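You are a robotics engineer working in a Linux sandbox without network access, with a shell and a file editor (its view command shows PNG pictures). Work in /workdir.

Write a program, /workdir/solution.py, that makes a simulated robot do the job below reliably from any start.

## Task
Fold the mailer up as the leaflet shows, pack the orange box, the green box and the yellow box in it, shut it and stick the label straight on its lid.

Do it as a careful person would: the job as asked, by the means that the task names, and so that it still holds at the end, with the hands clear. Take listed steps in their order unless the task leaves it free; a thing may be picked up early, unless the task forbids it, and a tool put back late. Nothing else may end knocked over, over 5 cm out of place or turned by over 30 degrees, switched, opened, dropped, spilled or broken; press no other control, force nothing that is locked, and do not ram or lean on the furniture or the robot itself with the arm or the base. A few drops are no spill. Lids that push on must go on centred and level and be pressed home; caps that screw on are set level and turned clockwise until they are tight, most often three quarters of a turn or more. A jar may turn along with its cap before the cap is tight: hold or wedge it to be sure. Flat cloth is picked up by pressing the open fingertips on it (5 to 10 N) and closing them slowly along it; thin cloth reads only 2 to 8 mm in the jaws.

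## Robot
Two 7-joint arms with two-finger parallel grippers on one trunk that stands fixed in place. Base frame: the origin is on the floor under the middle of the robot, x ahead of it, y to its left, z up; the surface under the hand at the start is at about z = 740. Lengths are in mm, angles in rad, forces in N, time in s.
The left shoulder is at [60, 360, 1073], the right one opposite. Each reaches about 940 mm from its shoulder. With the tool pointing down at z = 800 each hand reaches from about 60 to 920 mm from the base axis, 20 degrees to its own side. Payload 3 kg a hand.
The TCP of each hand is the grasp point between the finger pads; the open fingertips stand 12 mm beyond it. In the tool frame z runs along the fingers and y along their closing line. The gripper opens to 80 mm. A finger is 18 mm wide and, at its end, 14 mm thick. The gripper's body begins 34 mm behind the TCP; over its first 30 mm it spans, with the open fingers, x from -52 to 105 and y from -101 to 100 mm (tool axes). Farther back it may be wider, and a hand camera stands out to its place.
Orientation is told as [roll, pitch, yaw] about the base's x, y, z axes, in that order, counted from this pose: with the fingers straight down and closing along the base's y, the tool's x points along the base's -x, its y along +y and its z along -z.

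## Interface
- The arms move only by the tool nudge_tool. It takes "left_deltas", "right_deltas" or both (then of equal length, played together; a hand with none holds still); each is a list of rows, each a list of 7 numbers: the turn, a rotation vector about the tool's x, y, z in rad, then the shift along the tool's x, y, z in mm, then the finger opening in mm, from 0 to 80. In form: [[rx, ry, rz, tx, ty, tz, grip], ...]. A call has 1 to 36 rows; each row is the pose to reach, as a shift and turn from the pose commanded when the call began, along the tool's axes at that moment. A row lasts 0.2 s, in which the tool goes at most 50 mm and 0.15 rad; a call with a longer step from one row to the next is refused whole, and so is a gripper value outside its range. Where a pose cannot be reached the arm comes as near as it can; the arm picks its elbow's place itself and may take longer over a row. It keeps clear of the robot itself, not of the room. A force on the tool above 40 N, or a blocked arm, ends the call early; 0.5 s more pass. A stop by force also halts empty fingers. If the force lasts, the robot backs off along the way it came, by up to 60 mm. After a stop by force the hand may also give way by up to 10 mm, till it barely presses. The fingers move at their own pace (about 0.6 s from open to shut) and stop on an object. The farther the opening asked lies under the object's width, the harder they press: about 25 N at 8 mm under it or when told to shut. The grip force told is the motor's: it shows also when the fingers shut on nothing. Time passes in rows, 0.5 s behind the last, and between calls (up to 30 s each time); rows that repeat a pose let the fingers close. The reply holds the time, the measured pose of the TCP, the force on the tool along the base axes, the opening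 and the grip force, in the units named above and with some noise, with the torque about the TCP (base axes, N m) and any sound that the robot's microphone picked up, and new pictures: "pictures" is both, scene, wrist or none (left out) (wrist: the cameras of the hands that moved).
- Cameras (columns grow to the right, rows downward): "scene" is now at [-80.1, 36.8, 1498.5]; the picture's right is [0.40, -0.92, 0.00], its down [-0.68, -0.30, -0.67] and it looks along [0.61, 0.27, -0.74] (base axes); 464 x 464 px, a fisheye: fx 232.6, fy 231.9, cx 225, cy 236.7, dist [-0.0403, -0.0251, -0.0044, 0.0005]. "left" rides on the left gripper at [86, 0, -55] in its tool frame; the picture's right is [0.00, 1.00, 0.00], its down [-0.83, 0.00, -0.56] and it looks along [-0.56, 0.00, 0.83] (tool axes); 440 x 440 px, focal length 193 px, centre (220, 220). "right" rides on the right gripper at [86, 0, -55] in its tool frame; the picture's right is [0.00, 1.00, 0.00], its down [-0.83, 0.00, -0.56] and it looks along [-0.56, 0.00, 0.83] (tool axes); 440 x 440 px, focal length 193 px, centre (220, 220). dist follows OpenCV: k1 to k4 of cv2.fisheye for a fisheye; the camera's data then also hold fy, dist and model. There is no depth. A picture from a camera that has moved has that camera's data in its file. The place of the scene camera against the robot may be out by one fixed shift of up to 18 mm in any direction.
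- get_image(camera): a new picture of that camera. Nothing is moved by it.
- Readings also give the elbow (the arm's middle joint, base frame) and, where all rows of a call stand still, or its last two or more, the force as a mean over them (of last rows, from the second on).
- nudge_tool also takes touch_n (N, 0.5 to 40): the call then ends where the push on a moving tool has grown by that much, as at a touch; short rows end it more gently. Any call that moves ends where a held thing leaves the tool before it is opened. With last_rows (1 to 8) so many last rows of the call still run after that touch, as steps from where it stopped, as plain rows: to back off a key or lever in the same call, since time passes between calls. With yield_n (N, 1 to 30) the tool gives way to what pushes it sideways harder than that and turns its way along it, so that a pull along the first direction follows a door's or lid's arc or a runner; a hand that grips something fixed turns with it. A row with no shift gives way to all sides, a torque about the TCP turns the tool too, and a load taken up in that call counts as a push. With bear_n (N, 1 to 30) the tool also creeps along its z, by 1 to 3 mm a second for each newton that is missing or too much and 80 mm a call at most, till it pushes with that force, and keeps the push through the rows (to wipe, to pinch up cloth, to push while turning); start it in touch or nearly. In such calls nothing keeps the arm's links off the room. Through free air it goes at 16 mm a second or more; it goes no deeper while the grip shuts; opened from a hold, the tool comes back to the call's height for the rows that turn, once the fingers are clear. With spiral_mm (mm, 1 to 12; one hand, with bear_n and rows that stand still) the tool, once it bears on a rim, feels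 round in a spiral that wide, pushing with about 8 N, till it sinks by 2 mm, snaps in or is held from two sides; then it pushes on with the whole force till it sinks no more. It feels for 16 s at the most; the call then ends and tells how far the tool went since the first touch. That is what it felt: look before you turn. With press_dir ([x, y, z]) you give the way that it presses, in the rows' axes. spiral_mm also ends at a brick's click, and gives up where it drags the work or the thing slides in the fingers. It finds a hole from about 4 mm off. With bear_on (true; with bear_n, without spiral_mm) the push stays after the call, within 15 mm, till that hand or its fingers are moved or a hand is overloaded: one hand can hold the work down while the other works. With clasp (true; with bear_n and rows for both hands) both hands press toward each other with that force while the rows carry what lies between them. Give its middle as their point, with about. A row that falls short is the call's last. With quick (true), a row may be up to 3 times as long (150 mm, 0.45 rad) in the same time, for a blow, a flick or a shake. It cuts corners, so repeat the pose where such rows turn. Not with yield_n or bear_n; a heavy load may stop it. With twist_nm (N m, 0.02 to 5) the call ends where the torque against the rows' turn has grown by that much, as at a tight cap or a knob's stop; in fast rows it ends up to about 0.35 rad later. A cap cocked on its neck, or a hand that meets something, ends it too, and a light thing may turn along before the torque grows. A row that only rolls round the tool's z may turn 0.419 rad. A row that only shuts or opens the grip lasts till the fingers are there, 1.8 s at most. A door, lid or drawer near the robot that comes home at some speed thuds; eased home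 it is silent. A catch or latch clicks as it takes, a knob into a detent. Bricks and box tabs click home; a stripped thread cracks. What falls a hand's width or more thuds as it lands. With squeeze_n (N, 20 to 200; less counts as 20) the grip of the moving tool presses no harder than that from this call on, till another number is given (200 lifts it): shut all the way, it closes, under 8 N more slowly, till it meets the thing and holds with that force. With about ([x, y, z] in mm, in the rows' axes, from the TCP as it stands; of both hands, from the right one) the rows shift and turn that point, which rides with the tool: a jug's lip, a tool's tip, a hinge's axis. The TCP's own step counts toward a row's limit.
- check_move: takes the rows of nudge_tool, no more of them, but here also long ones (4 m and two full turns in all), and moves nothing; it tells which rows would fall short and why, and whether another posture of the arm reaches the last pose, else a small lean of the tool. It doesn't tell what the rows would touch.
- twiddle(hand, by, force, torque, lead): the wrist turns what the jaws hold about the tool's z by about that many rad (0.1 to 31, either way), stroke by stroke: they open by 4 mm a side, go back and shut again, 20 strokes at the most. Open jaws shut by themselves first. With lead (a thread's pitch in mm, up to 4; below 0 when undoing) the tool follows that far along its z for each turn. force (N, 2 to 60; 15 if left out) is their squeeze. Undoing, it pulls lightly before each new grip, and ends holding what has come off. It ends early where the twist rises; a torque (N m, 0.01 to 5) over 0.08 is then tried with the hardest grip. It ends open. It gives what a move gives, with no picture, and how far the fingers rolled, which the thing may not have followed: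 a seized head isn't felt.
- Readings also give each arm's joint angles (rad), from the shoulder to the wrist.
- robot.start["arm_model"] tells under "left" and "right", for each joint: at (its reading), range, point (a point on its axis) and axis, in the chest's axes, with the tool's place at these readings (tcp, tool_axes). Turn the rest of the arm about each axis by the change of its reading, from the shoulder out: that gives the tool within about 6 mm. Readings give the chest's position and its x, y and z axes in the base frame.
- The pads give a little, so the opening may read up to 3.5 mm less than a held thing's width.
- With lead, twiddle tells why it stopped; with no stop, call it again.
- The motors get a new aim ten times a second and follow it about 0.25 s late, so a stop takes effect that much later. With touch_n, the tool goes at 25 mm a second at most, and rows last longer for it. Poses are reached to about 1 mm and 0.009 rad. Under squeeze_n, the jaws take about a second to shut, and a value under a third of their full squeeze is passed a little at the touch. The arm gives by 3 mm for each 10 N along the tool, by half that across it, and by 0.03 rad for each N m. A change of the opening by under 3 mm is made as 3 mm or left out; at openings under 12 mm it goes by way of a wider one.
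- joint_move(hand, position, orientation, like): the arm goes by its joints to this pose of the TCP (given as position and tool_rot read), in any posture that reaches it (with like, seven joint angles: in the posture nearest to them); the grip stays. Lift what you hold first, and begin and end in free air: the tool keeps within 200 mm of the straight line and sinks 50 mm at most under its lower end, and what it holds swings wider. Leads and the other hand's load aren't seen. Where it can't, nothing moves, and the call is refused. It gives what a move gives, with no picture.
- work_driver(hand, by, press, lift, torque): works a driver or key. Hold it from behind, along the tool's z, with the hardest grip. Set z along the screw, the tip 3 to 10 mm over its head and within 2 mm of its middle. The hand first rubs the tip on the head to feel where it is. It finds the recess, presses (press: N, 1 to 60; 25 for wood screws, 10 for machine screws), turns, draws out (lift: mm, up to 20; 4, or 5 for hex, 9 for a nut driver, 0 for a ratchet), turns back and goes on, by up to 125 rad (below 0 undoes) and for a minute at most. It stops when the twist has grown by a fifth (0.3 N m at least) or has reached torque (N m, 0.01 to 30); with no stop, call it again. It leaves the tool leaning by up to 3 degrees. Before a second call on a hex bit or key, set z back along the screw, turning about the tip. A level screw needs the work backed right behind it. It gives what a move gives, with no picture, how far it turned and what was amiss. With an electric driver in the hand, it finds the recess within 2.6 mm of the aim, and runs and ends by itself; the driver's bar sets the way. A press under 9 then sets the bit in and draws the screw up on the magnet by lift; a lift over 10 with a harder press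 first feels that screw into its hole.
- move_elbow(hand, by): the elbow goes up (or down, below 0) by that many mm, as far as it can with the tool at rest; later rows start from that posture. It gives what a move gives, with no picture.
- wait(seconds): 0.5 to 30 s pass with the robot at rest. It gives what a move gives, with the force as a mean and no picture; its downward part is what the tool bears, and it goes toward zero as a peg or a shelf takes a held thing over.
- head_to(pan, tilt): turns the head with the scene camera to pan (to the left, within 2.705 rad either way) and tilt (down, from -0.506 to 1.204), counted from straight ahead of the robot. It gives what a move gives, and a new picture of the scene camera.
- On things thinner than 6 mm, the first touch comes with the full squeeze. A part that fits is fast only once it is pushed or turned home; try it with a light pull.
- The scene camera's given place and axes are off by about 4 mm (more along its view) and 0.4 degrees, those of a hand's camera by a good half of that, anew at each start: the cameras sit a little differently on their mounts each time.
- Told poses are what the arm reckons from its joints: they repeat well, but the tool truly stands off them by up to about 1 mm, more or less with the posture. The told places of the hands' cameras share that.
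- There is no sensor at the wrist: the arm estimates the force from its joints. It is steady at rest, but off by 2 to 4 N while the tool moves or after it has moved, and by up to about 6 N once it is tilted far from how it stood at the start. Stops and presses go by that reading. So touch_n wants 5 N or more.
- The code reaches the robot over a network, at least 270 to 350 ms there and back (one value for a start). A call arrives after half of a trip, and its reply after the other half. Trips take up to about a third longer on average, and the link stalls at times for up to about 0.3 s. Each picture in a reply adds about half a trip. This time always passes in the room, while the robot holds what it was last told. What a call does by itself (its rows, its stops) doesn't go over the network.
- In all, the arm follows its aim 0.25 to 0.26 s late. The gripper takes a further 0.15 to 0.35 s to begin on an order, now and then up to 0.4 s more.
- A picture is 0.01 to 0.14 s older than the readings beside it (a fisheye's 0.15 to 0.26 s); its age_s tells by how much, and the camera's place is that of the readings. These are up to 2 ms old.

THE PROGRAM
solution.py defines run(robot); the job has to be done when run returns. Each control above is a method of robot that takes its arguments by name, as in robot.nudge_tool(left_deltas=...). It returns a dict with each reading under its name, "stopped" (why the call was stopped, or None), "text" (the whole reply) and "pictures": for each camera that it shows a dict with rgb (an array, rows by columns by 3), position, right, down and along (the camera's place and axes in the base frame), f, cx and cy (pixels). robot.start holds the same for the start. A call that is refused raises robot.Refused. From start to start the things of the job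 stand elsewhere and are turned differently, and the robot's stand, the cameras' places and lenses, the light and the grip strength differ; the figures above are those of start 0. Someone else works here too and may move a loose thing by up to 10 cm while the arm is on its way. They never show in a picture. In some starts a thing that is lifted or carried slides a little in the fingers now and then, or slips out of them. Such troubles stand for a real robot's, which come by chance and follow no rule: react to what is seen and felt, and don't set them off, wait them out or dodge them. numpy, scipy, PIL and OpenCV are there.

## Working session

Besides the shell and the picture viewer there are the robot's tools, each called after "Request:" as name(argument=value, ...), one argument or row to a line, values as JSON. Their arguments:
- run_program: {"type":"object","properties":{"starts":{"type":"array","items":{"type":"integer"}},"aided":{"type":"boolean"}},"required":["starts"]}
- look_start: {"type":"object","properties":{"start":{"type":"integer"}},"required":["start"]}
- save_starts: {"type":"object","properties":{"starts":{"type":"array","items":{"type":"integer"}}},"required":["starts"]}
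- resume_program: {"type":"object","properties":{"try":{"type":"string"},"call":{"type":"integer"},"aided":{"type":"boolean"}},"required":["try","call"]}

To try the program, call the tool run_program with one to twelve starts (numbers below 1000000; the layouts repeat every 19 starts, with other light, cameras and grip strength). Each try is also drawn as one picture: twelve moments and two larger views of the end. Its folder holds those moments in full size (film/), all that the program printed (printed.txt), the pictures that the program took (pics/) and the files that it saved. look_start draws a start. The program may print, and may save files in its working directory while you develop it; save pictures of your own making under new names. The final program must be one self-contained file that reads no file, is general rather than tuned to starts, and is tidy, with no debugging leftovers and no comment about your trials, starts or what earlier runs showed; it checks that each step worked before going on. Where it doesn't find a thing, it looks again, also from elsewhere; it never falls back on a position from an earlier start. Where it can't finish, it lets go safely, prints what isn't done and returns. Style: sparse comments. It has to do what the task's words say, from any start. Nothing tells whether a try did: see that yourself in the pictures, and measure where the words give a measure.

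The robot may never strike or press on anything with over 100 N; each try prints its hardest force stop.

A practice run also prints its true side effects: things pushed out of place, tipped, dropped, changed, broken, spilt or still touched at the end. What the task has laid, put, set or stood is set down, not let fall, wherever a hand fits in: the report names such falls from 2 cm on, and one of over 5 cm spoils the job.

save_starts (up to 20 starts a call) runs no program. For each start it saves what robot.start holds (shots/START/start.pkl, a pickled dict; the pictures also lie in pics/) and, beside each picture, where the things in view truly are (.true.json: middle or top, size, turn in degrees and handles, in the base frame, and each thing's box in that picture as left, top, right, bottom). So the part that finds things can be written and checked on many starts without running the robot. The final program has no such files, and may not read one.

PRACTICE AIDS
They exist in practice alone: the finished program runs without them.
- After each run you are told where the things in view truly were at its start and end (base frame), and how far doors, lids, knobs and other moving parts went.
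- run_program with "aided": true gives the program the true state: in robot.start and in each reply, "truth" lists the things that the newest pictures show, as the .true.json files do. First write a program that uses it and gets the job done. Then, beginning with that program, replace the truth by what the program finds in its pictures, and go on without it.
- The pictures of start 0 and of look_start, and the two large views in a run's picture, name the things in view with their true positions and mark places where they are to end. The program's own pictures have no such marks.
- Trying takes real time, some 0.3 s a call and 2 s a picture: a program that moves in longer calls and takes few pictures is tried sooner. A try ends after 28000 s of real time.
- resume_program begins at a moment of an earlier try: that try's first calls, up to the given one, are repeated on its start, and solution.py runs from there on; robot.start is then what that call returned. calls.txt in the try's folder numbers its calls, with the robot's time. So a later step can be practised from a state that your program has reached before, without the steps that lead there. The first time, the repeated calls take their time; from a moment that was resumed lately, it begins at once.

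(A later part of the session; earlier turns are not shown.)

View /workdir/v/m.png

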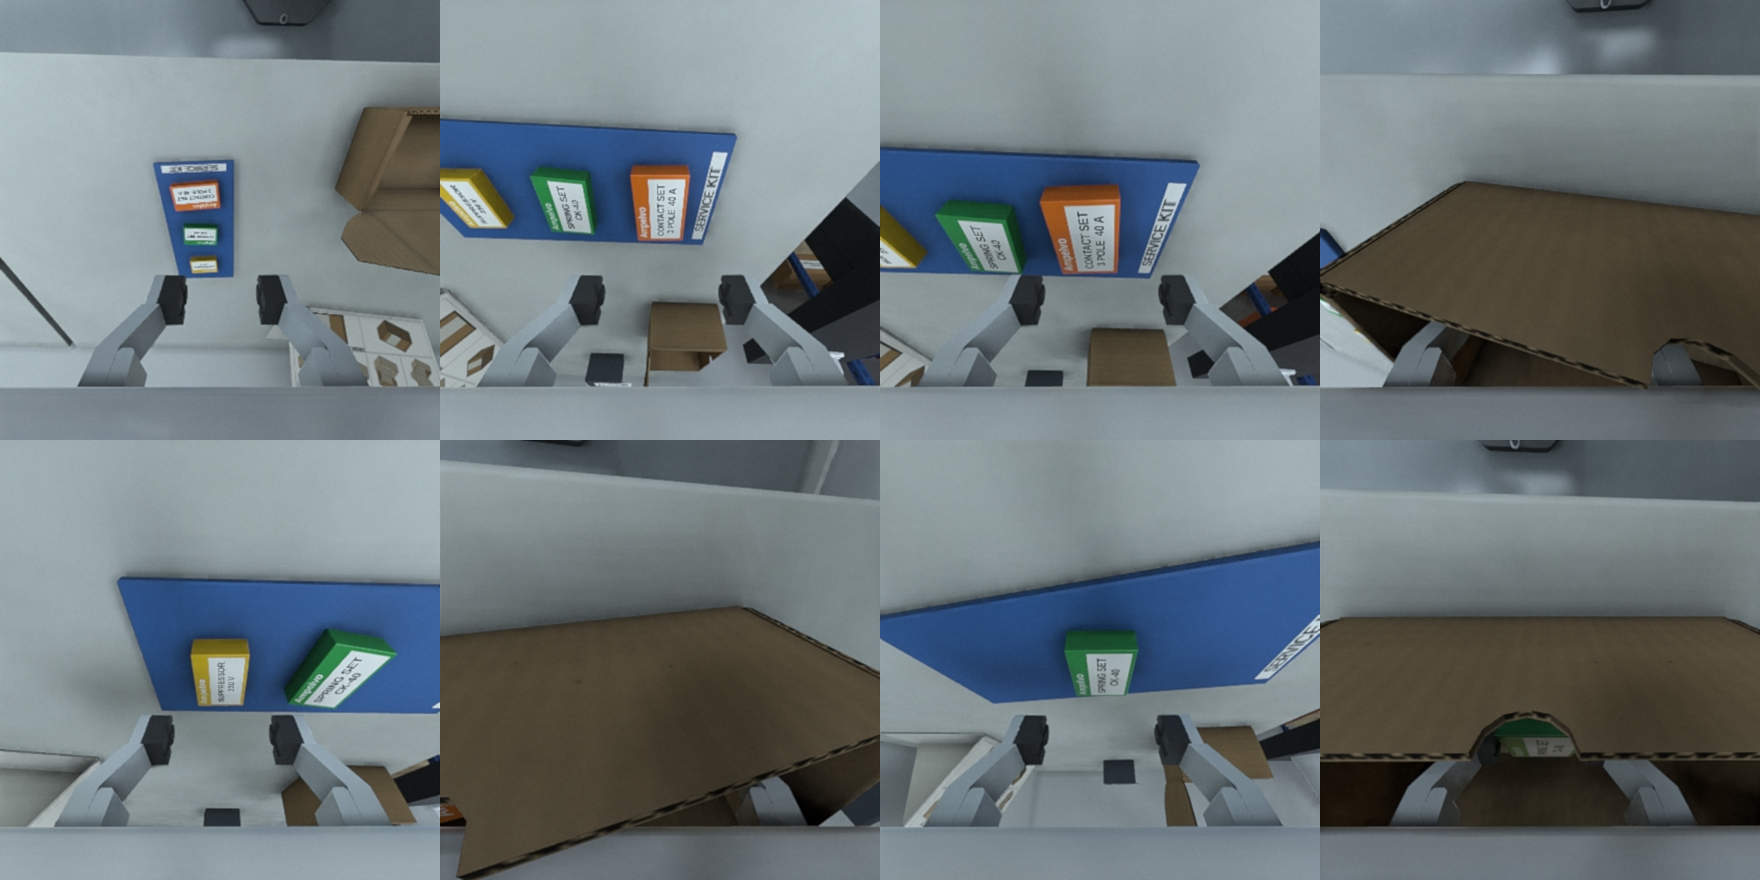

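```bash
cd /workdir && ls && cat lib0.py
```

```text
exp.py
exp_a.py
exp_b.py
feas.py
feas2.py
kin.py
last.sh
lay.py
lg.sh
lib0.py
lv.sh
mk.sh
mock.py
mont.py
ovl.py
pics
runs
sdf.py
shots
solution.py
start0
summ.py
summ2.py
sweep.py
t.sh
t1.py
t2.py
v
vis.py
import numpy as np, cv2, pickle
from scipy.spatial.transform import Rotation as Rot
np.set_printoptions(precision=1, suppress=True, linewidth=200)
R0 = np.diag([-1.0, 1.0, -1.0])
def rot(axis, deg):
    a = {'x': [1, 0, 0], 'y': [0, 1, 0], 'z': [0, 0, 1]}[axis] if isinstance(axis, str) else axis
    a = np.array(a, float)
    return Rot.from_rotvec(a / np.linalg.norm(a) * np.radians(deg)).as_matrix()
def L(*a):
    with open('log.txt', 'a') as f: print(*a, file=f)
def split(R):
    z = R[:, 2]; a = np.cross([0, 0, -1.], z); s = np.linalg.norm(a)
    lean = a * np.arctan2(s, -z[2]) / max(s, 1e-12)
    T = Rot.from_rotvec(-lean).as_matrix() @ R @ R0.T
    return np.r_[lean[:2], np.arctan2(T[1, 0], T[0, 0])]
def join(v): return Rot.from_rotvec([v[0], v[1], 0]).as_matrix() @ Rot.from_rotvec([0, 0, v[2]]).as_matrix() @ R0
class Bot:
    def __init__(s, robot):
        s.mock = getattr(robot, 'is_mock', False) is True; s.r = robot; s.last = robot.start; s.cmd = {}; s.grip = {}
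        for h in ('left', 'right'):
            s.cmd[h] = s.pose(h); s.grip[h] = min(80.0, s.last[h + '_width'])
    def pose(s, h):
        return np.array(s.last[h + '_position'], float), Rot.from_euler('xyz', s.last[h + '_tool_rot']).as_matrix() @ R0
    def show(s, hs=('left', 'right')):
        f = lambda v: ','.join(f'{x:.0f}' for x in v); g = lambda v: ','.join(f'{x:.1f}' for x in v)
        L(f"t={s.last['clock']:.0f}", *[f"{h[0]}({f(s.loc(s.pose(h)[0]))}) e({g(s.M.T @ (s.pose(h)[0] - s.cmd[h][0]))}) F({f(s.M.T @ np.array(s.last[h + '_ft_force']))}) w{s.last[h + '_width']:.0f}" for h in hs], (s.last['stopped'] or '')[:70], [l[:200] for l in s.last['text'].split('\n') if not l.startswith(('clock','left_','right_','chest','head','left joints','right joints','stopped','truth'))] or '')
    def expect(s, snap=None, **ang):
        if getattr(s.r, 'is_mock', False) is True:
            s.r.O, s.r.M = s.O, s.M; s.r.ang.update(ang)
            if snap: s.r.snap(snap)
    M = np.eye(3); O = np.zeros(3); dense = None
    def loc(s, p): return s.M.T @ (np.array(p) - s.O)
    def W(s, x, y, z): return s.O + s.M @ np.array([x, y, z], float)
    def go(s, step=40, turn=0.13, log=True, **kw):
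        paths = {h: kw.pop(h) for h in ('left', 'right') if h in kw}
        n = len(next(iter(paths.values())))
        rows = {h: [] for h in paths}
        cur = {h: (*s.cmd[h], s.grip[h]) for h in paths}
        for i in range(n):
            tgt = {}
            k = 1
            for h in paths:
                w = paths[h][i]
                p = cur[h][0] if w[0] is None else np.array(w[0], float)
                R = cur[h][1] if w[1] is None else w[1]
                g = cur[h][2] if len(w) < 3 or w[2] is None else w[2]
                rv = split(R) - split(cur[h][1])
                k = max(k, int(np.ceil(np.linalg.norm(p - cur[h][0]) / step)), int(np.ceil(np.linalg.norm(rv) * 1.1 / turn)))
                tgt[h] = (p, R, g, rv)
            for h in paths:
                p, R, g, rv = tgt[h]
                for j in range(1, k + 1):
                    rows[h].append((cur[h][0] + (p - cur[h][0]) * j / k, join(split(cur[h][1]) + rv * j / k), g))
                cur[h] = (p, R, g)
        N = len(next(iter(rows.values())))
        pics = kw.pop('pictures', s.dense)
        for a in range(0, N, 36):
            args = dict(kw)
            for h in paths:
                p0, Rc = s.cmd[h]
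                args[h + '_deltas'] = [[*map(float, Rot.from_matrix(Rc.T @ R).as_rotvec()), *map(float, Rc.T @ (p - p0)), float(g)] for p, R, g in rows[h][a:a + 36]]
            if pics and a + 36 >= N: args['pictures'] = pics
            s.last = s.r.nudge_tool(**args)
            for h in paths:
                p, R, g = rows[h][a:a + 36][-1]
                s.cmd[h] = (p, R); s.grip[h] = g
                if s.last['stopped'] or 'out of reach' in s.last['text'] or 'bear_n' in kw or 'yield_n' in kw or np.linalg.norm(s.pose(h)[0] - p) > 16:
                    s.cmd[h] = s.pose(h)
            if log: s.show()
            if 'pictures' in args and not s.mock: angles(s.last)
            if s.last['stopped'] and 'passed its limit' in s.last['stopped']: raise RuntimeError(s.last['stopped'])
            if s.last['stopped']: break
        return s.last
Ct = np.array([[0,1,0],[-0.8277,0,-0.5612],[-0.5612,0,0.8277]]).T
def campose(c, look, right=None):
    look = np.array(look, float); look /= np.linalg.norm(look)
    if right is None:
        right = np.cross([0,0,1], look)
    right = np.array(right, float); right -= look*(right@look); right /= np.linalg.norm(right)
    down = np.cross(look, right)
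    R = np.array([right, down, look]).T @ Ct.T
    return np.array(c) - R @ np.array([86,0,-55.]), R
SHORT = {'front wall': 'F', 'back wall': 'B', 'lid': 'lid', 'tuck flap': 'tuck', **{f'{a} {k}': a[0] + v for a in ('left', 'right') for k, v in {'front ear': 'FE', 'back ear': 'BE', 'outer wall': 'O', 'wall top': 'T', 'inner wall': 'I', 'lid wing': 'W'}.items()}}
def angles(r, tag=''):
    out = {}
    for t in r.get('truth') or []:
        if 'now' in t: out[SHORT.get(t['name'][7:], t['name'])] = t['now']
        elif t['name'] == 'mailer': out['M'] = (t['centre'], t['yaw'], t['tilt'])
    L('   ', tag, *[f'{k}={v}' for k, v in sorted(out.items()) if k == 'M' or abs(v) > 1.4])
    return out
def truth_frame(b):
    T = {t['name'][7:]: t for t in b.r.start['truth']}
    ref = {'left inner wall': (0, 214.2), 'right inner wall': (0, -214.2), 'left back ear': (96.5, 122.9), 'right back ear': (96.5, -122.9), 'left front ear': (-96.5, 122.9), 'right front ear': (-96.5, -122.9),
           'left outer wall': (0, 135), 'right outer wall': (0, -135), 'left wall top': (0, 174.9), 'right wall top': (0, -174.9), 'lid': (194.4, 0), 'back wall': (98, 0), 'front wall': (-98, 0), '': (0, 0), 'left lid wing': (194.5, 114.6), 'right lid wing': (194.5, -114.6)}
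    names = [t['name'] for t in b.r.start['truth']]
    K = [k for k in ref if ('mailer ' + k).strip() in names]
    A = np.array([complex(*ref[k]) for k in K]); B = np.array([complex(*[t for t in b.r.start['truth'] if t['name'] == ('mailer ' + k).strip()][0]['centre'][:2]) for k in K])
    z = np.sum((B - B.mean()) * np.conj(A - A.mean())); z /= abs(z); o = B.mean() - z * A.mean()
    b.M = rot('z', np.degrees(np.angle(z))); b.O = np.array([o.real, o.imag, 740.])
    return b.M

def hand(cam=180, lean=0, tilt=0):
    a = np.radians(lean)
    return rot([-np.sin(a), np.cos(a), 0], tilt) @ rot('z', cam - 180) @ R0
def corners(R, g=0):
    return np.array([[sx * 9, sy * (g / 2 + t), 12] for sx in (-1, 1) for sy in (-1, 1) for t in (0, 14)]) @ R.T
def S(d): return np.sin(np.radians(d))
def C(d): return np.cos(np.radians(d))
def P(b, p, R, g=None): return (b.W(*p), b.M @ R, g)
def low(R, g, x, y, z):
    c = corners(R, g); k = c[:, 2] < c[:, 2].min() + 0.5
    return np.array([x, y, z]) - c[k].mean(0)
def peek(b, tag='', cam='scene'):
    r = b.r.get_image(camera=cam); return angles(r, tag)
def retruth(b):
    r = b.r.get_image(camera='scene')
    if getattr(b.r, 'is_mock', False) is True: return
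    T = {t['name']: t for t in r['truth']}
    if 'mailer' not in T: L('no mailer in truth', list(T)); return
    m = T['mailer']; yaw = (m['yaw'] + 180) % 180 - 90
    K = {'mailer left outer wall': (0, 98.5), 'mailer right outer wall': (0, -98.5), 'mailer back wall': (61.5, 0), 'mailer front wall': (-61.5, 0)}
    A = [0j] + [complex(*v) for k, v in K.items() if k in T]; B = [complex(*m['centre'][:2])] + [complex(*T[k]['pivot'][:2]) for k in K if k in T]
    A, B = np.array(A), np.array(B)
    z = np.sum((B - B.mean()) * np.conj(A - A.mean())) + 1e4 * np.exp(1j * np.radians(yaw)); z /= abs(z); o = B.mean() - z * A.mean()
    b.M = rot('z', np.degrees(np.angle(z))); b.O = np.array([o.real, o.imag, 740.])
    L('frame', b.O, round(np.degrees(np.angle(z)), 1)); angles(r)
def touch(R, g, pt, n, soft=1.0):
    n = np.array(n, float); c = corners(R, g); d = -c @ n; w = np.exp((d - d.max()) / soft); m = w @ c / w.sum()
    return np.array(pt, float) - m + n * (d.max() + m @ n)
```

```bash
cd /workdir && cat exp.py
```

```text
HN = {1: 'left', -1: 'right'}
def press(b, h, x, y, R, g=80, depth=10):
    b.go(**{h: [P(b, low(R, g, x, y, 7), R, g)]})
    b.go(**{h: [P(b, low(R, g, x, y, 3 - depth), R, g)]}, step=1.6)
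def cage(b, x, y):
    s = 1 if np.arctan2(b.M[1, 0], b.M[0, 0]) > 0 else -1
    def at(gap, z): return {HN[k]: P(b, (k * s * (77 + gap), k * (160 + gap), z + 12), hand(-90 * k), 0) for k in (1, -1)}
    def go(*poses, **kw): b.go(**{h: [p[h] for p in poses] for h in HN.values()}, **kw)
    go(at(8, 120), at(8, 8)); go(at(8, 0.5), at(0.3, 0.5), step=2.5); b.expect('cage')
    O0, a0 = b.O.copy(), np.degrees(np.arctan2(b.M[1, 0], b.M[0, 0])); O1 = np.array([x, y, 740.])
    n = int(max(np.linalg.norm(O1 - O0) / 8, abs(a0) / 2)) + 1; path = []
    for t in np.arange(1, n + 1) / n:
        b.O, b.M = O0 + t * (O1 - O0), rot('z', a0 * (1 - t)); path.append(at(0.3, 0.5))
    b.expect(); go(*path, at(0.3, 0.5), at(0.3, 0.5), at(3, 0.5), at(5, 10), at(5, 100))
def front(b):
    H, U = 'right', 'left'
    RH = hand(180, 0, 40); Y = 60; YH = -45; XH = 33; R = hand(180, 180, 20)
    def at(x, z): return P(b, np.array([x, Y, z]) - R @ [-9, 0, 12], R, 0)
    b.go(**{H: [P(b, low(RH, 80, XH, YH, 80), RH, 80)], U: [at(-150, 100)]})
    b.go(**{H: [P(b, low(RH, 80, XH, YH, 7), RH, 80)], U: [at(-145, -13)]})
    b.go(**{H: [P(b, low(RH, 80, XH, YH, -4), RH, 80), P(b, low(RH, 80, XH - 3, YH, -8), RH, 80)], U: [at(-131, -13)] * 2}, step=1.6)
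    def tip(th):
        r = np.interp(th, [0, 25, 50, 70, 90], [70.5, 70.5, 71, 71, 60])
        e = np.array([-61.5 - r * C(th) - 1.5 * S(th), Y, 1.5 + r * S(th) - 1.5 * C(th)]) + R[:, 2] * np.interp(th, [0, 70, 90], [13, 13, 0])
        return at(e[0], e[2])
    b.expect(F=150)
    b.go(**{U: [tip(t) for t in [*range(0, 140, 5), *range(140, 157, 2)]]}); b.expect('F'); peek(b, 'F', U)
    b.r.wait(seconds=8)
    b.go(**{U: [tip(t) for t in range(150, 69, -10)] + [at(-105, 80), at(-105, 150)]})
    b.expect(F=86); peek(b, 'rel', U)
    b.go(**{H: [P(b, low(RH, 80, XH, YH, 100), RH, 80)]})
def edge(b, k, x, y0, ln, th, d, dz=0, cam=-1):
    R = hand(90 * k * cam, 90 * k, np.interp(th, [8, 50], [0, 20]))
    return P(b, np.array([x, k * (y0 + (ln - d) * C(th) + 1.5 * S(th)), 1.5 + (ln - d) * S(th) - 1.5 * C(th) + dz]) - R @ [-9 * cam, 0, 12], R, 0)
def wing(b, bite=4.0):
    def at(k, th, d, dz=0): return edge(b, k, 205, 87.5, 62.5, th, d, dz)
    def both(*poses, **kw): b.go(**{HN[k]: [at(k, *p) for p in poses] for k in (1, -1)}, **kw)
    both((0, -8, 130), (0, -8, 8)); both((0, -8, 0), (0, bite, 0), (0, bite, 0), step=2.5); b.expect('clasp')
    b.go(right=[at(-1, t, np.interp(t, [30, 70], [bite, 2])) for t in range(3, 61, 3)]); peek(b, 'clasp', 'right')
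    b.go(right=[at(-1, t, -4, -3) for t in range(54, 15, -8)] + [at(-1, 20, -15, 0), at(-1, 20, -15, 100)], left=[at(1, 0, 2, 0), at(1, 0, 0, 0)] + [at(1, 0, -2, 0)] * 3 + [at(1, 0, -10, 2), at(1, 0, -10, 130)]); b.expect(rW=27)
def behind(b, th, az, tilt, y, rad, dz=0):
    R = hand(az + 180, az, tilt); n = np.array([S(th), 0, -C(th)])
    p = touch(R, 0, np.array([61.5 + rad * C(th), y, 1.5 + rad * S(th)]) + 1.5 * n, n, 3)
    p[2] = max(p[2], 0.8 - corners(R)[:, 2].min()) + dz
    return P(b, p, R, 0)
def back(b):
    R = hand(90, -90, 50)
    def at(th, y=-103, dz=0): return P(b, np.array([75.5 + 121 * C(th) - 12 * S(th), y, 2.3 + 121 * S(th) + 12 * C(th) + dz]) - R @ [9, 0, 12], R, 0)
    RH = hand(); XH = -28; YH = 20
    b.go(left=[P(b, (XH, YH, 160), RH, 80)], right=[at(0, -165, 80)])
    b.go(left=[P(b, (XH, YH, 19), RH, 80)], right=[at(0, -152, 2)])
    b.go(left=[P(b, (XH, YH, 6), RH, 80)], right=[at(0, -134)], step=1.8)
    b.go(right=[at(0, -130, 10), at(0, -120, 30), at(4)], step=5, pictures='wrist'); b.expect('hook', rW=45)
    b.go(right=[at(t) for t in range(8, 113, 4)]); b.expect('B95', B=100, lid=0); peek(b, 'B100', 'right')
    b.go(right=[at(t) for t in range(104, 23, -8)] + [at(24, -190)]); b.expect(B=31, rW=34)
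def back2(b):
    K = np.array([[18, -80, 60, -76, 118], [30, -78, 65, -76, 108], [45, -75, 70, -76, 100], [60, -72, 72, -76, 95], [105, -70, 72, -76, 95], [125, -62, 62, -76, 88], [150, -58, 55, -76, 85]])
    def at(th, dy=0):
        az, tilt, y, rad = [np.interp(th, K[:, 0], c) for c in K.T[1:]]
        return behind(b, th, az, tilt, y + dy, rad)
    RH = hand(90, 90, 20); XH = -28; YH = 20
    b.go(left=[P(b, (XH, YH, 30), hand(), 80), P(b, (XH, YH, 130), hand(), 80), P(b, (XH, 195, 150), hand(), 80), P(b, (0, 195, 150), RH, 80)])
    press(b, 'left', 0, 190, RH)
    b.go(right=[at(18, -110), at(18)]); b.expect('in')
    b.go(right=[at(t) for t in [*range(20, 125, 4), *range(127, 149, 3)]]); b.expect('B148', B=145)
    b.r.wait(seconds=8); peek(b, 'B', 'right')
    b.go(right=[at(t) for t in range(140, 55, -8)] + [at(56, -140)]); b.expect(B=82, rW=32, lBE=-7, rBE=-7)
    R = hand(90, -90, 70)
    def tip(x, y, z): return P(b, np.array([x, y, z]) - R @ [0, 0, 12], R, 0)
    b.go(right=[tip(100, -220, 140), tip(0, -200, 140), tip(0, -118, 140), tip(78, -118, 135)], step=20); peek(b, 'back', 'left')
    b.go(right=[tip(30, -125, 135), tip(0, -220, 140)]); b.expect(B=72); peek(b, 'parked', 'left')
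def hold(b, k):
    RH = hand(90 * k, 90 * k, 20)
    b.go(**{HN[k]: [P(b, (0, 250 * k, 150), RH, 80)]}); press(b, HN[k], 0, 190 * k, RH)
def unhold(b, k):
    RH = hand(90 * k, 90 * k, 20)
    b.go(**{HN[k]: [P(b, (0, 200 * k, 60), RH, 80), P(b, (0, 270 * k, 150), RH, 80)]})
def ears(b, k):
    h = HN[k]; n = h[0]
    def at(x, y, z, g, tilt=50):
        R = hand(-90 * k, 90 * k, tilt)
        return P(b, np.array([x, k * y, z]) - R @ [9, 0, 12], R, g)
    go = lambda *p, **kw: b.go(**{h: list(p)}, **kw)
    b.dense = 'wrist'
    go(at(20, 220, 90, 80), at(48, 175, 20, 80), at(48, 134, 20, 80), step=20); b.expect('e0')
    go(at(20, 134, 20, 80), step=8); go(at(0, 132, 20, 80), step=8); b.expect('e1', **{n + 'BE': 35})
    go(at(0, 118, 20, 56), step=8); go(at(0, 99, 20, 44), step=8); b.expect('e2', **{n + 'BE': 90})
    go(at(0, 185, 20, 44), at(-125, 185, 20, 0), at(-125, 134, 20, 0), step=20); b.expect('e3', **{n + 'BE': 48})
    go(at(-70, 136, 20, 0), at(-50, 130, 20, 0), at(-36, 116, 20, 0), at(-32, 99, 20, 0), step=8); b.expect('e4', **{n + 'FE': 85})
    go(at(-32, 160, 20, 0), at(2, 160, 20, 48), at(2, 150, 20, 48), step=20); b.expect(**{n + 'FE': 45})
    go(at(2, 120, 20, 48), at(2, 95, 20, 40), step=8); b.expect('e5', **{n + 'FE': 90, n + 'BE': 90})
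    go(at(2, 76, 20, 40), at(2, 76, 20, 76), at(2, 76, 20, 76), step=5); b.expect('e6', **{n + 'FE': 148, n + 'BE': 148})
    b.r.wait(seconds=3)
    go(at(7, 76, 20, 76), step=2)
    b.r.wait(seconds=3)
    go(at(0, 130, 30, 50), at(0, 200, 80, 50), step=15); b.expect(**{n + 'FE': 82, n + 'BE': 82})
    b.dense = None
def upright(b):
    R = hand(-90, 90, 60)
    def tip(x, y, z): return P(b, np.array([x, y, z]) - R @ [0, 0, 12], R, 0)
    b.go(left=[tip(-110, 170, 70), tip(-110, 80, 55), tip(-78, 80, 55), tip(-75, 80, 55), tip(-95, 80, 55), tip(-95, 200, 90)], step=15); b.expect(F=87)
    b.go(left=[tip(150, 200, 135), tip(150, 135, 135), tip(100, 135, 135), tip(66, 135, 135), tip(120, 135, 135), tip(120, 230, 135)], step=15); b.expect(B=85); peek(b, 'up', 'scene')
def roll(b, k, X):
    h = HN[k]; n = h[0]
    go = lambda *p, **kw: b.go(**{h: list(p)}, **kw)
    def at(th, d, dz=0): return edge(b, k, 0, 176, 72, th, d, dz, cam=1)
    go(at(0, -8, 130), at(0, -8, 8)); go(at(0, -8, 0.4), at(0, 2, 0.4), step=1.5); go(at(0, 6, 0.4), at(0, 6, 0.4), step=1.2); b.expect('bite')
    b.dense = 'wrist'
    go(*[at(t, np.interp(t, [20, 60], [6, 3])) for t in range(3, 61, 3)]); b.expect('60', **{n + 'T': 30, n + 'I': 30})
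    def tip(y, z, tilt, g, cam, x):
        R = hand(180 - k * (180 - cam), 90 * k, tilt); c = corners(R, g); w = np.exp(-k * c[:, 1] / 1.5)
        return P(b, np.array([x, k * y, z]) - w @ c / w.sum() * [0, 1, 1], R, g)
    def at(O, chi, rho, tilt, g, cam=180, x=X):
        D = O + chi
        return tip(98.5 + 73 * C(O) + 6.8 * C(O + chi / 2) + rho * C(D) + 1.5 * S(D), 1.5 + 73 * S(O) + 6.8 * S(O + chi / 2) + rho * S(D) - 1.5 * C(D), tilt, g, cam, x)
    def ex(O, chi): b.expect(f'{O},{chi}', **{n + 'O': O, n + 'T': chi / 2, n + 'I': chi / 2, n + 'FE': 90, n + 'BE': 90})
    go(at(3, 80, 50, 20, 0, 90, 0), at(12, 82, 45, 20, 0, 100, X / 3), at(22, 82, 45, 22, 0, 140, X * 2 / 3), at(32, 82, 45, 28, 0), step=6); ex(32, 82)
    go(at(40, 82, 45, 35, 70), at(50, 82, 45, 42, 70), at(60, 84, 45, 44, 70), step=6); ex(60, 84)
    go(at(72, 86, 45, 38, 70), at(72, 86, 45, 38, 42), at(80, 88, 45, 30, 42), at(88, 90, 45, 22, 42), step=6); ex(88, 90)
    def straddle(z, tilt, g, gap=1):
        R = hand(180, 90 * k, tilt)
        return P(b, np.array([X, k * (100 + gap), z]) - R @ [0, k * g / 2, 12], R, g)
    go(straddle(50, 10, 42), straddle(35, 0, 42), step=4); ex(90, 135)
    go(*[straddle(35, 0, g) for g in (36, 30, 24)], step=3); ex(90, 160)
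    b.dense = None
def latch(b, k, X):
    h = HN[k]; n = h[0]
    go = lambda *p, **kw: b.go(**{h: list(p)}, pictures='wrist', **kw)
    def at(z, g, tilt=0):
        R = hand(180, -90 * k, tilt)
        return P(b, np.array([X, k * 95, z - 20]) + R @ [0, 0, 14], R, g)
    go(*[at(82, 0)] * 4, step=2); b.expect(**{n + 'T': 88, n + 'I': 92})
    for i in range(4):
        if b.last[h + '_width'] < 12: break
        go(*[at(82, 0, 6)] * 3, *[at(82, 0, -4)] * 3, at(82, 0, 0), turn=0.05)
    go(at(70, 0), step=1.6)
    for i in range(20):
        if 'click' in b.last['text'] or (b.mock and i): break
        z = max(b.loc(b.pose(h)[0])[2] + 34 - 10.3, 65)
        go(*[at(z, 0, 8)] * 3, *[at(z, 0, -3)] * 2, turn=0.05)
    go(at(76, 0, 0), step=2, turn=0.05)
    b.cmd[h] = b.pose(h)
    b.go(**{h: [(None, None, 36)] * 3 + [at(140, 36)]}, step=20)
def walls(b):
    roll(b, 1, -5); latch(b, 1, -5); unhold(b, -1)
def top(b, k, x=-10):
    R = hand(180, 90 * k, 40); h = HN[k]
    b.go(**{h: [P(b, low(R, 0, x, 95 * k, 130), R, 0), P(b, low(R, 0, x, 95 * k, 81), R, 0)]}); b.go(**{h: [P(b, low(R, 0, x, 95 * k, 67), R, 0)]}, step=1.6)
def untop(b, k, x=-10):
    R = hand(180, 90 * k, 40)
    b.go(**{HN[k]: [P(b, low(R, 0, x, 95 * k, 90), R, 0), P(b, (x, 260 * k, 200), R, 0)]})
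def flatten(b):
    R = hand(90, -90, 70)
    def tip(x, y, z): return P(b, np.array([x, y, z]) - R @ [0, 0, 12], R, 0)
    b.go(right=[tip(0, -220, 140), tip(0, -120, 138)]); b.go(right=[tip(88, -120, 138)] + [tip(88, -120, 138)] * 5, step=12, pictures='scene'); b.expect(rW=-8)
    b.go(right=[tip(30, -125, 138), tip(20, -230, 140)], pictures='wrist')
def walls2(b):
    R = hand(180, 90, 40)
    b.go(left=[P(b, low(R, 0, -10, 95, 130), R, 0)], right=[P(b, (0, -260, 160), hand(90, -90, 50), 0)]); retruth(b)
    top(b, 1); flatten(b); b.go(right=[P(b, (0, -290, 170), hand(180), 0)])
    roll(b, -1, -25); latch(b, -1, -25); untop(b, 1)
def pack(b):
    T = {t['name']: t for t in b.r.get_image(camera='right')['truth']} if not b.mock else {t['name']: t for t in b.r.start['truth']}
    for name, ln, w, y, tilt, pitch in (('orange box', 78, 46, -41, 16, 10), ('yellow box', 56, 36, 46, 16, 10), ('green box', 64, 42, 4, 0, 22)):
        for hover in (90, 45, 22):
            t = T[name]; c = np.array([*t['centre'][:2], 756.]); a = (t['yaw'] + 180) % 180 - 180
            G = hand(a, a, pitch); u = np.array([C(a), S(a), 0]); v = np.array([-S(a), C(a), 0]); off = ln / 2 - 14
            p = c + off * u - 12 * G[:, 2] + [0, 0, -1]
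            r = b.go(right=[(p + [0, 0, hover], G, w + 14)], step=30, pictures='wrist'); T.update({t['name']: t for t in r['truth']}); L(hover, T[name]['centre'])
        body = np.array([c + i * u * ln / 2 + j * v * w / 2 + [0, 0, 8 * k] for i in (-1, 1) for j in (-1, 1) for k in (-1, 1)])
        body = (body - p) @ G
        b.go(right=[(p, G, w + 14)], step=5)
        b.go(right=[(None, None, 0)] * 4 + [(p + [0, 0, 125], G, 0)], step=25)
        R = hand(180, -90 * np.sign(y), tilt); x = -off + 2
        palm = 77.5 - (90.2 - abs(y) + 34 * S(tilt)) * np.tan(np.radians(tilt)) - 34 * C(tilt)
        z = max(palm, 4 - (body @ R.T)[:, 2].min(), 6 - corners(R, w + 8)[:, 2].min())
        L(name, 'z', round(z, 1), 'palm', round(palm, 1), 'drop', round(z + (body @ R.T)[:, 2].mean() - 11, 1), 'low', round(z + (body @ R.T)[:, 2].min() - 3, 1))
        b.go(right=[P(b, (-25, -200, 135), hand(180), 0), P(b, (x, y * 0.7, 130), R, 0), P(b, (x, y * 0.8, z + 25), R, 0)], step=30)
        b.go(right=[P(b, (x, y, z), R, 0)], step=4, pictures='wrist')
        b.go(right=[(None, None, w + 7)] * 4 + [P(b, (x, y * 0.8, z + 25), R), P(b, (x, y * 0.7, 130), R), P(b, (-25, -200, 135), hand(180))], step=30)
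def crease(b, k, top_deg=155):
    h = HN[k]; n = h[0]; R = hand(-90 * k, 90 * k, 80); xh = 66
    go = lambda *p, **kw: b.go(**{h: list(p)}, pictures='both', **kw)
    def tip(x, y, g): return P(b, np.array([x + g / 2, k * y, 145]) - R @ [0, 0, 12], R, g)
    def at(W, g=None):
        d = np.interp(W, [0, 90, 150], [48, 46, 42]); x = xh - d * S(W) + 1.5 * C(W) + np.interp(W, [80, 100], [14, 0])
        return tip(x, 87.5 + d * C(W) + 1.5 * S(W), g or xh + 2 - x)
    go(tip(xh + 40, 220, 60), tip(xh + 40, 135, 60), step=25)
    go(*[at(t, 60) for t in range(0, 61, 10)]); b.expect('w60', **{n + 'W': 60})
    go(*[at(t, 60) for t in range(70, 111, 10)]); b.expect('w110', **{n + 'W': 110})
    go(*[at(t) for t in range(115, top_deg + 1, 5)], step=4); b.expect('w155', **{n + 'W': top_deg})
    b.r.wait(seconds=4)
    x = xh - 42
    go(*[at(t) for t in range(top_deg - 10, 114, -10)], tip(x, 85, 60), tip(x, 130, 60), tip(x, 220, 60), step=15); b.expect(**{n + 'W': 92})
def pin(b, k, x=-43):
    R = hand(-90 * k, 90 * k, 75); h = HN[k]
    b.go(**{h: [P(b, low(R, 0, x, 170 * k, 150), R, 0), P(b, low(R, 0, x, 96 * k, 95), R, 0), P(b, low(R, 0, x, 96 * k, 81), R, 0)]}); b.go(**{h: [P(b, low(R, 0, x, 96 * k, 68), R, 0)]}, step=1.6)
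def unpin(b, k, x=-43):
    R = hand(-90 * k, 90 * k, 75)
    b.go(**{HN[k]: [P(b, low(R, 0, x, 96 * k, 90), R, 0), P(b, (x, 230 * k, 170), R, 0)]})
def knee(phi): return np.array([62.2 - 119.5 * S(phi), 74.5 + 119.5 * C(phi)])
def tuck(b, k=-1, most=100):
    h = HN[k]
    go = lambda *p, **kw: b.go(**{h: list(p)}, pictures='both', **kw)
    def at(t, y, g, phi=0):
        x, z = knee(phi) + 52 * np.array([-S(t + phi), C(t + phi)])
        return P(b, (x, k * y, z), rot('y', -t - phi) @ hand(-90 * k, 90 * k, 90), g)
    go(at(0, 200, 70), at(0, 72, 70), step=25); b.expect('t0')
    go(*[at(0, 72, 0)] * 4)
    go(*[at(t, 72, 0) for t in range(5, 51, 5)]); b.expect('t1', tuck=50)
    go(*[at(t, 72, 0) for t in range(55, most + 1, 5)]); b.expect('t2', tuck=most)
    go(*[at(t, 72, 0) for t in range(most - 5, 59, -5)]); b.expect('t3', tuck=58)
    go(*[at(58, 72, 30)] * 3, at(58, 200, 30), step=25)
def close(b):
    R = hand(90)
    go = lambda *p, **kw: b.go(left=list(p), pictures='both', **kw)
    def at(xf, z, g): return P(b, (xf + g / 2, 0, z + 12), R, g)
    def on(phi, tau, d):
        a = phi + tau; return knee(phi) + d * np.array([-S(a), C(a)]) + 1.5 * np.array([C(a), S(a)])
    def hug(phi, tau, d):
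        x, z = on(phi, tau, d); back = 62.2 - (z - 74.5) * np.tan(np.radians(phi)) + 1.5 / C(phi)
        return at(x, z, min(80, back - x))
    go(at(25, 250, 60), at(25, 232, 60), step=10)
    go(at(27, 215, 60), step=5); b.expect('c0', tuck=72)
    go(at(27, 195, 60), step=5); b.expect('c1', tuck=90)
    go(at(22, 180, 60), hug(0, 112, 48), step=5); b.expect('c2', lid=0, tuck=112)
    D = lambda p: np.interp(p, [0, 20, 40, 61], [48, 48, 44, 36])
    go(*[hug(p, 112, D(p)) for p in range(3, 31, 3)]); b.expect('c3', lid=30)
    go(*[hug(p, 112, D(p)) for p in range(33, 58, 3)]); b.expect('c4', lid=57)
    go(*[hug(p, np.interp(p, [61, 70], [112, 104]), np.interp(p, [58, 70], [37, 27])) for p in range(58, 71, 2)]); b.expect('c5', lid=70, tuck=104)
    def lid(phi, r): return at(62.2 - r * S(phi) + 1.5 * C(phi) - 80, 74.5 + r * C(phi) + 1.5 * S(phi), 80)
    go(lid(70, 50), lid(72, 75), lid(80, 95), step=4); b.expect('c6', lid=80, tuck=96)
    go(lid(88, 100), lid(92, 100), lid(92, 100), step=2); b.expect('c7', lid=90, tuck=90)
    go(lid(70, 100), at(-120, 200, 80), step=15)
def pincher(a, t=45, be=40):
    c = np.array([C(t) * C(a), C(t) * S(a), S(t)]); return rot(c, be) @ hand(a + 90, a + 180, t)
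def nip(corner, a, g, t=45):
    R = pincher(a, t); return (np.array(corner, float) - R @ [-9, 0, 12], R, g)
def lab(b):
    for t in b.last.get('truth') or []:
        if t['name'] == 'label': L('      label', t['centre'], t['size'], t['yaw'], t['tilt'], t['foot_top_z'])
def peel(b, x, y, a):
    u = np.array([C(a), S(a), 0]); up = np.array([0, 0, 1.]); U = np.array([x, y, 815.5]) - 41 * u; f = S(45) * u - C(45) * up
    def go(*p, **kw): b.go(left=list(p), pictures='both', **kw); lab(b)
    go(nip(U - 60 * f + 60 * up, a, 40), nip(U - 40 * f, a, 40))
    go(nip(U, a, 40), step=8)
    go(*[nip(U, a, g) for g in (30, 20, 10, 0, 0, 0, 0)])
    for s in (40, 80, 130): go(nip(U + 0.3 * s * u + 0.8 * s * up, a, 0), step=5)
def stick(b, a):
    def go(*p, **kw): b.go(left=list(p), right=[(None, None)] * len(p), pictures='both', **kw); lab(b)
    def at(x, z, g=0, t=45, lift=0):
        c = np.array([C(t), 0, S(t)]) * lift; return nip(b.W(*(np.array([x, 0, z]) + c)), a, g, t)
    go(at(0, 170), step=10); go(at(0, 154), step=3)
    def arc(th): return at(58.7 - 98 * C(th), 75 + 98 * S(th), 0, np.interp(th, [10, 53], [52, 45]))
    go(*[arc(t) for t in range(51, 29, -3)]); go(*[arc(t) for t in range(27, 14, -3)]); go(at(-36.5, 92, 0, 52), step=2)
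    b.go(right=[P(b, (60, -230, 200), hand(-60, -60, 40), 0)])
    R = hand(-40, -40, 40)
    b.go(right=[P(b, low(R, 0, 100, -100, 150), R, 0), P(b, low(R, 0, 35, -10, 95), R, 0)], step=20); b.go(right=[P(b, low(R, 0, 35, -10, 74), R, 0)], step=2, pictures='both'); lab(b)
    go(*[at(-36.5, 92, g, 52, g / 2) for g in (4, 8, 12, 12, 12)])
    go(at(-45, 92, 12, 52, 6), at(-75, 86, 12, 52, 6), step=2)
    go(at(-110, 110, 12, 52, 6), at(-110, 200, 12, 52, 6), step=15)
    b.go(right=[P(b, low(R, 0, 35, -10, 95), R, 0), P(b, low(R, 0, 100, -100, 150), R, 0)], step=20, pictures='both'); lab(b)
def park(b):
    b.go(left=[P(b, (0, 300, 260), hand())], right=[P(b, (0, -300, 260), hand())]); retruth(b)
def setup(b, O, yaw, ang, loaded=(), **poses):
    b.O = np.array([*O, 740.]); b.M = rot('z', yaw)
    if b.mock:
        b.expect(**ang); b.r.check = False; b.go(**{h: [P(b, *p)] for h, p in poses.items()}); b.r.check = True
    for h in loaded: b.cmd[h] = P(b, *poses[h])[:2]
    for h, p in poses.items(): b.grip[h] = p[2]
def run(robot):
    b = Bot(robot); RH = hand(90, 90, 20)
    setup(b, (501.5, 66.3), 0, dict(F=84, lFE=-26, rFE=-26, B=72, rW=32, lBE=-7, rBE=-7), ['left'], left=(low(RH, 80, 0, 190, -7), RH, 80), right=((0, -231, 145), hand(90, -90, 70), 0))
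    ears(b, -1); unhold(b, 1)
    b.go(right=[P(b, (0, -270, 160), hand(90, -90, 30))], left=[P(b, (0, 290, 170), hand(-90, 90, 30))]); retruth(b)
    hold(b, -1); ears(b, 1); upright(b); retruth(b); walls(b); walls2(b)
    park(b)
```

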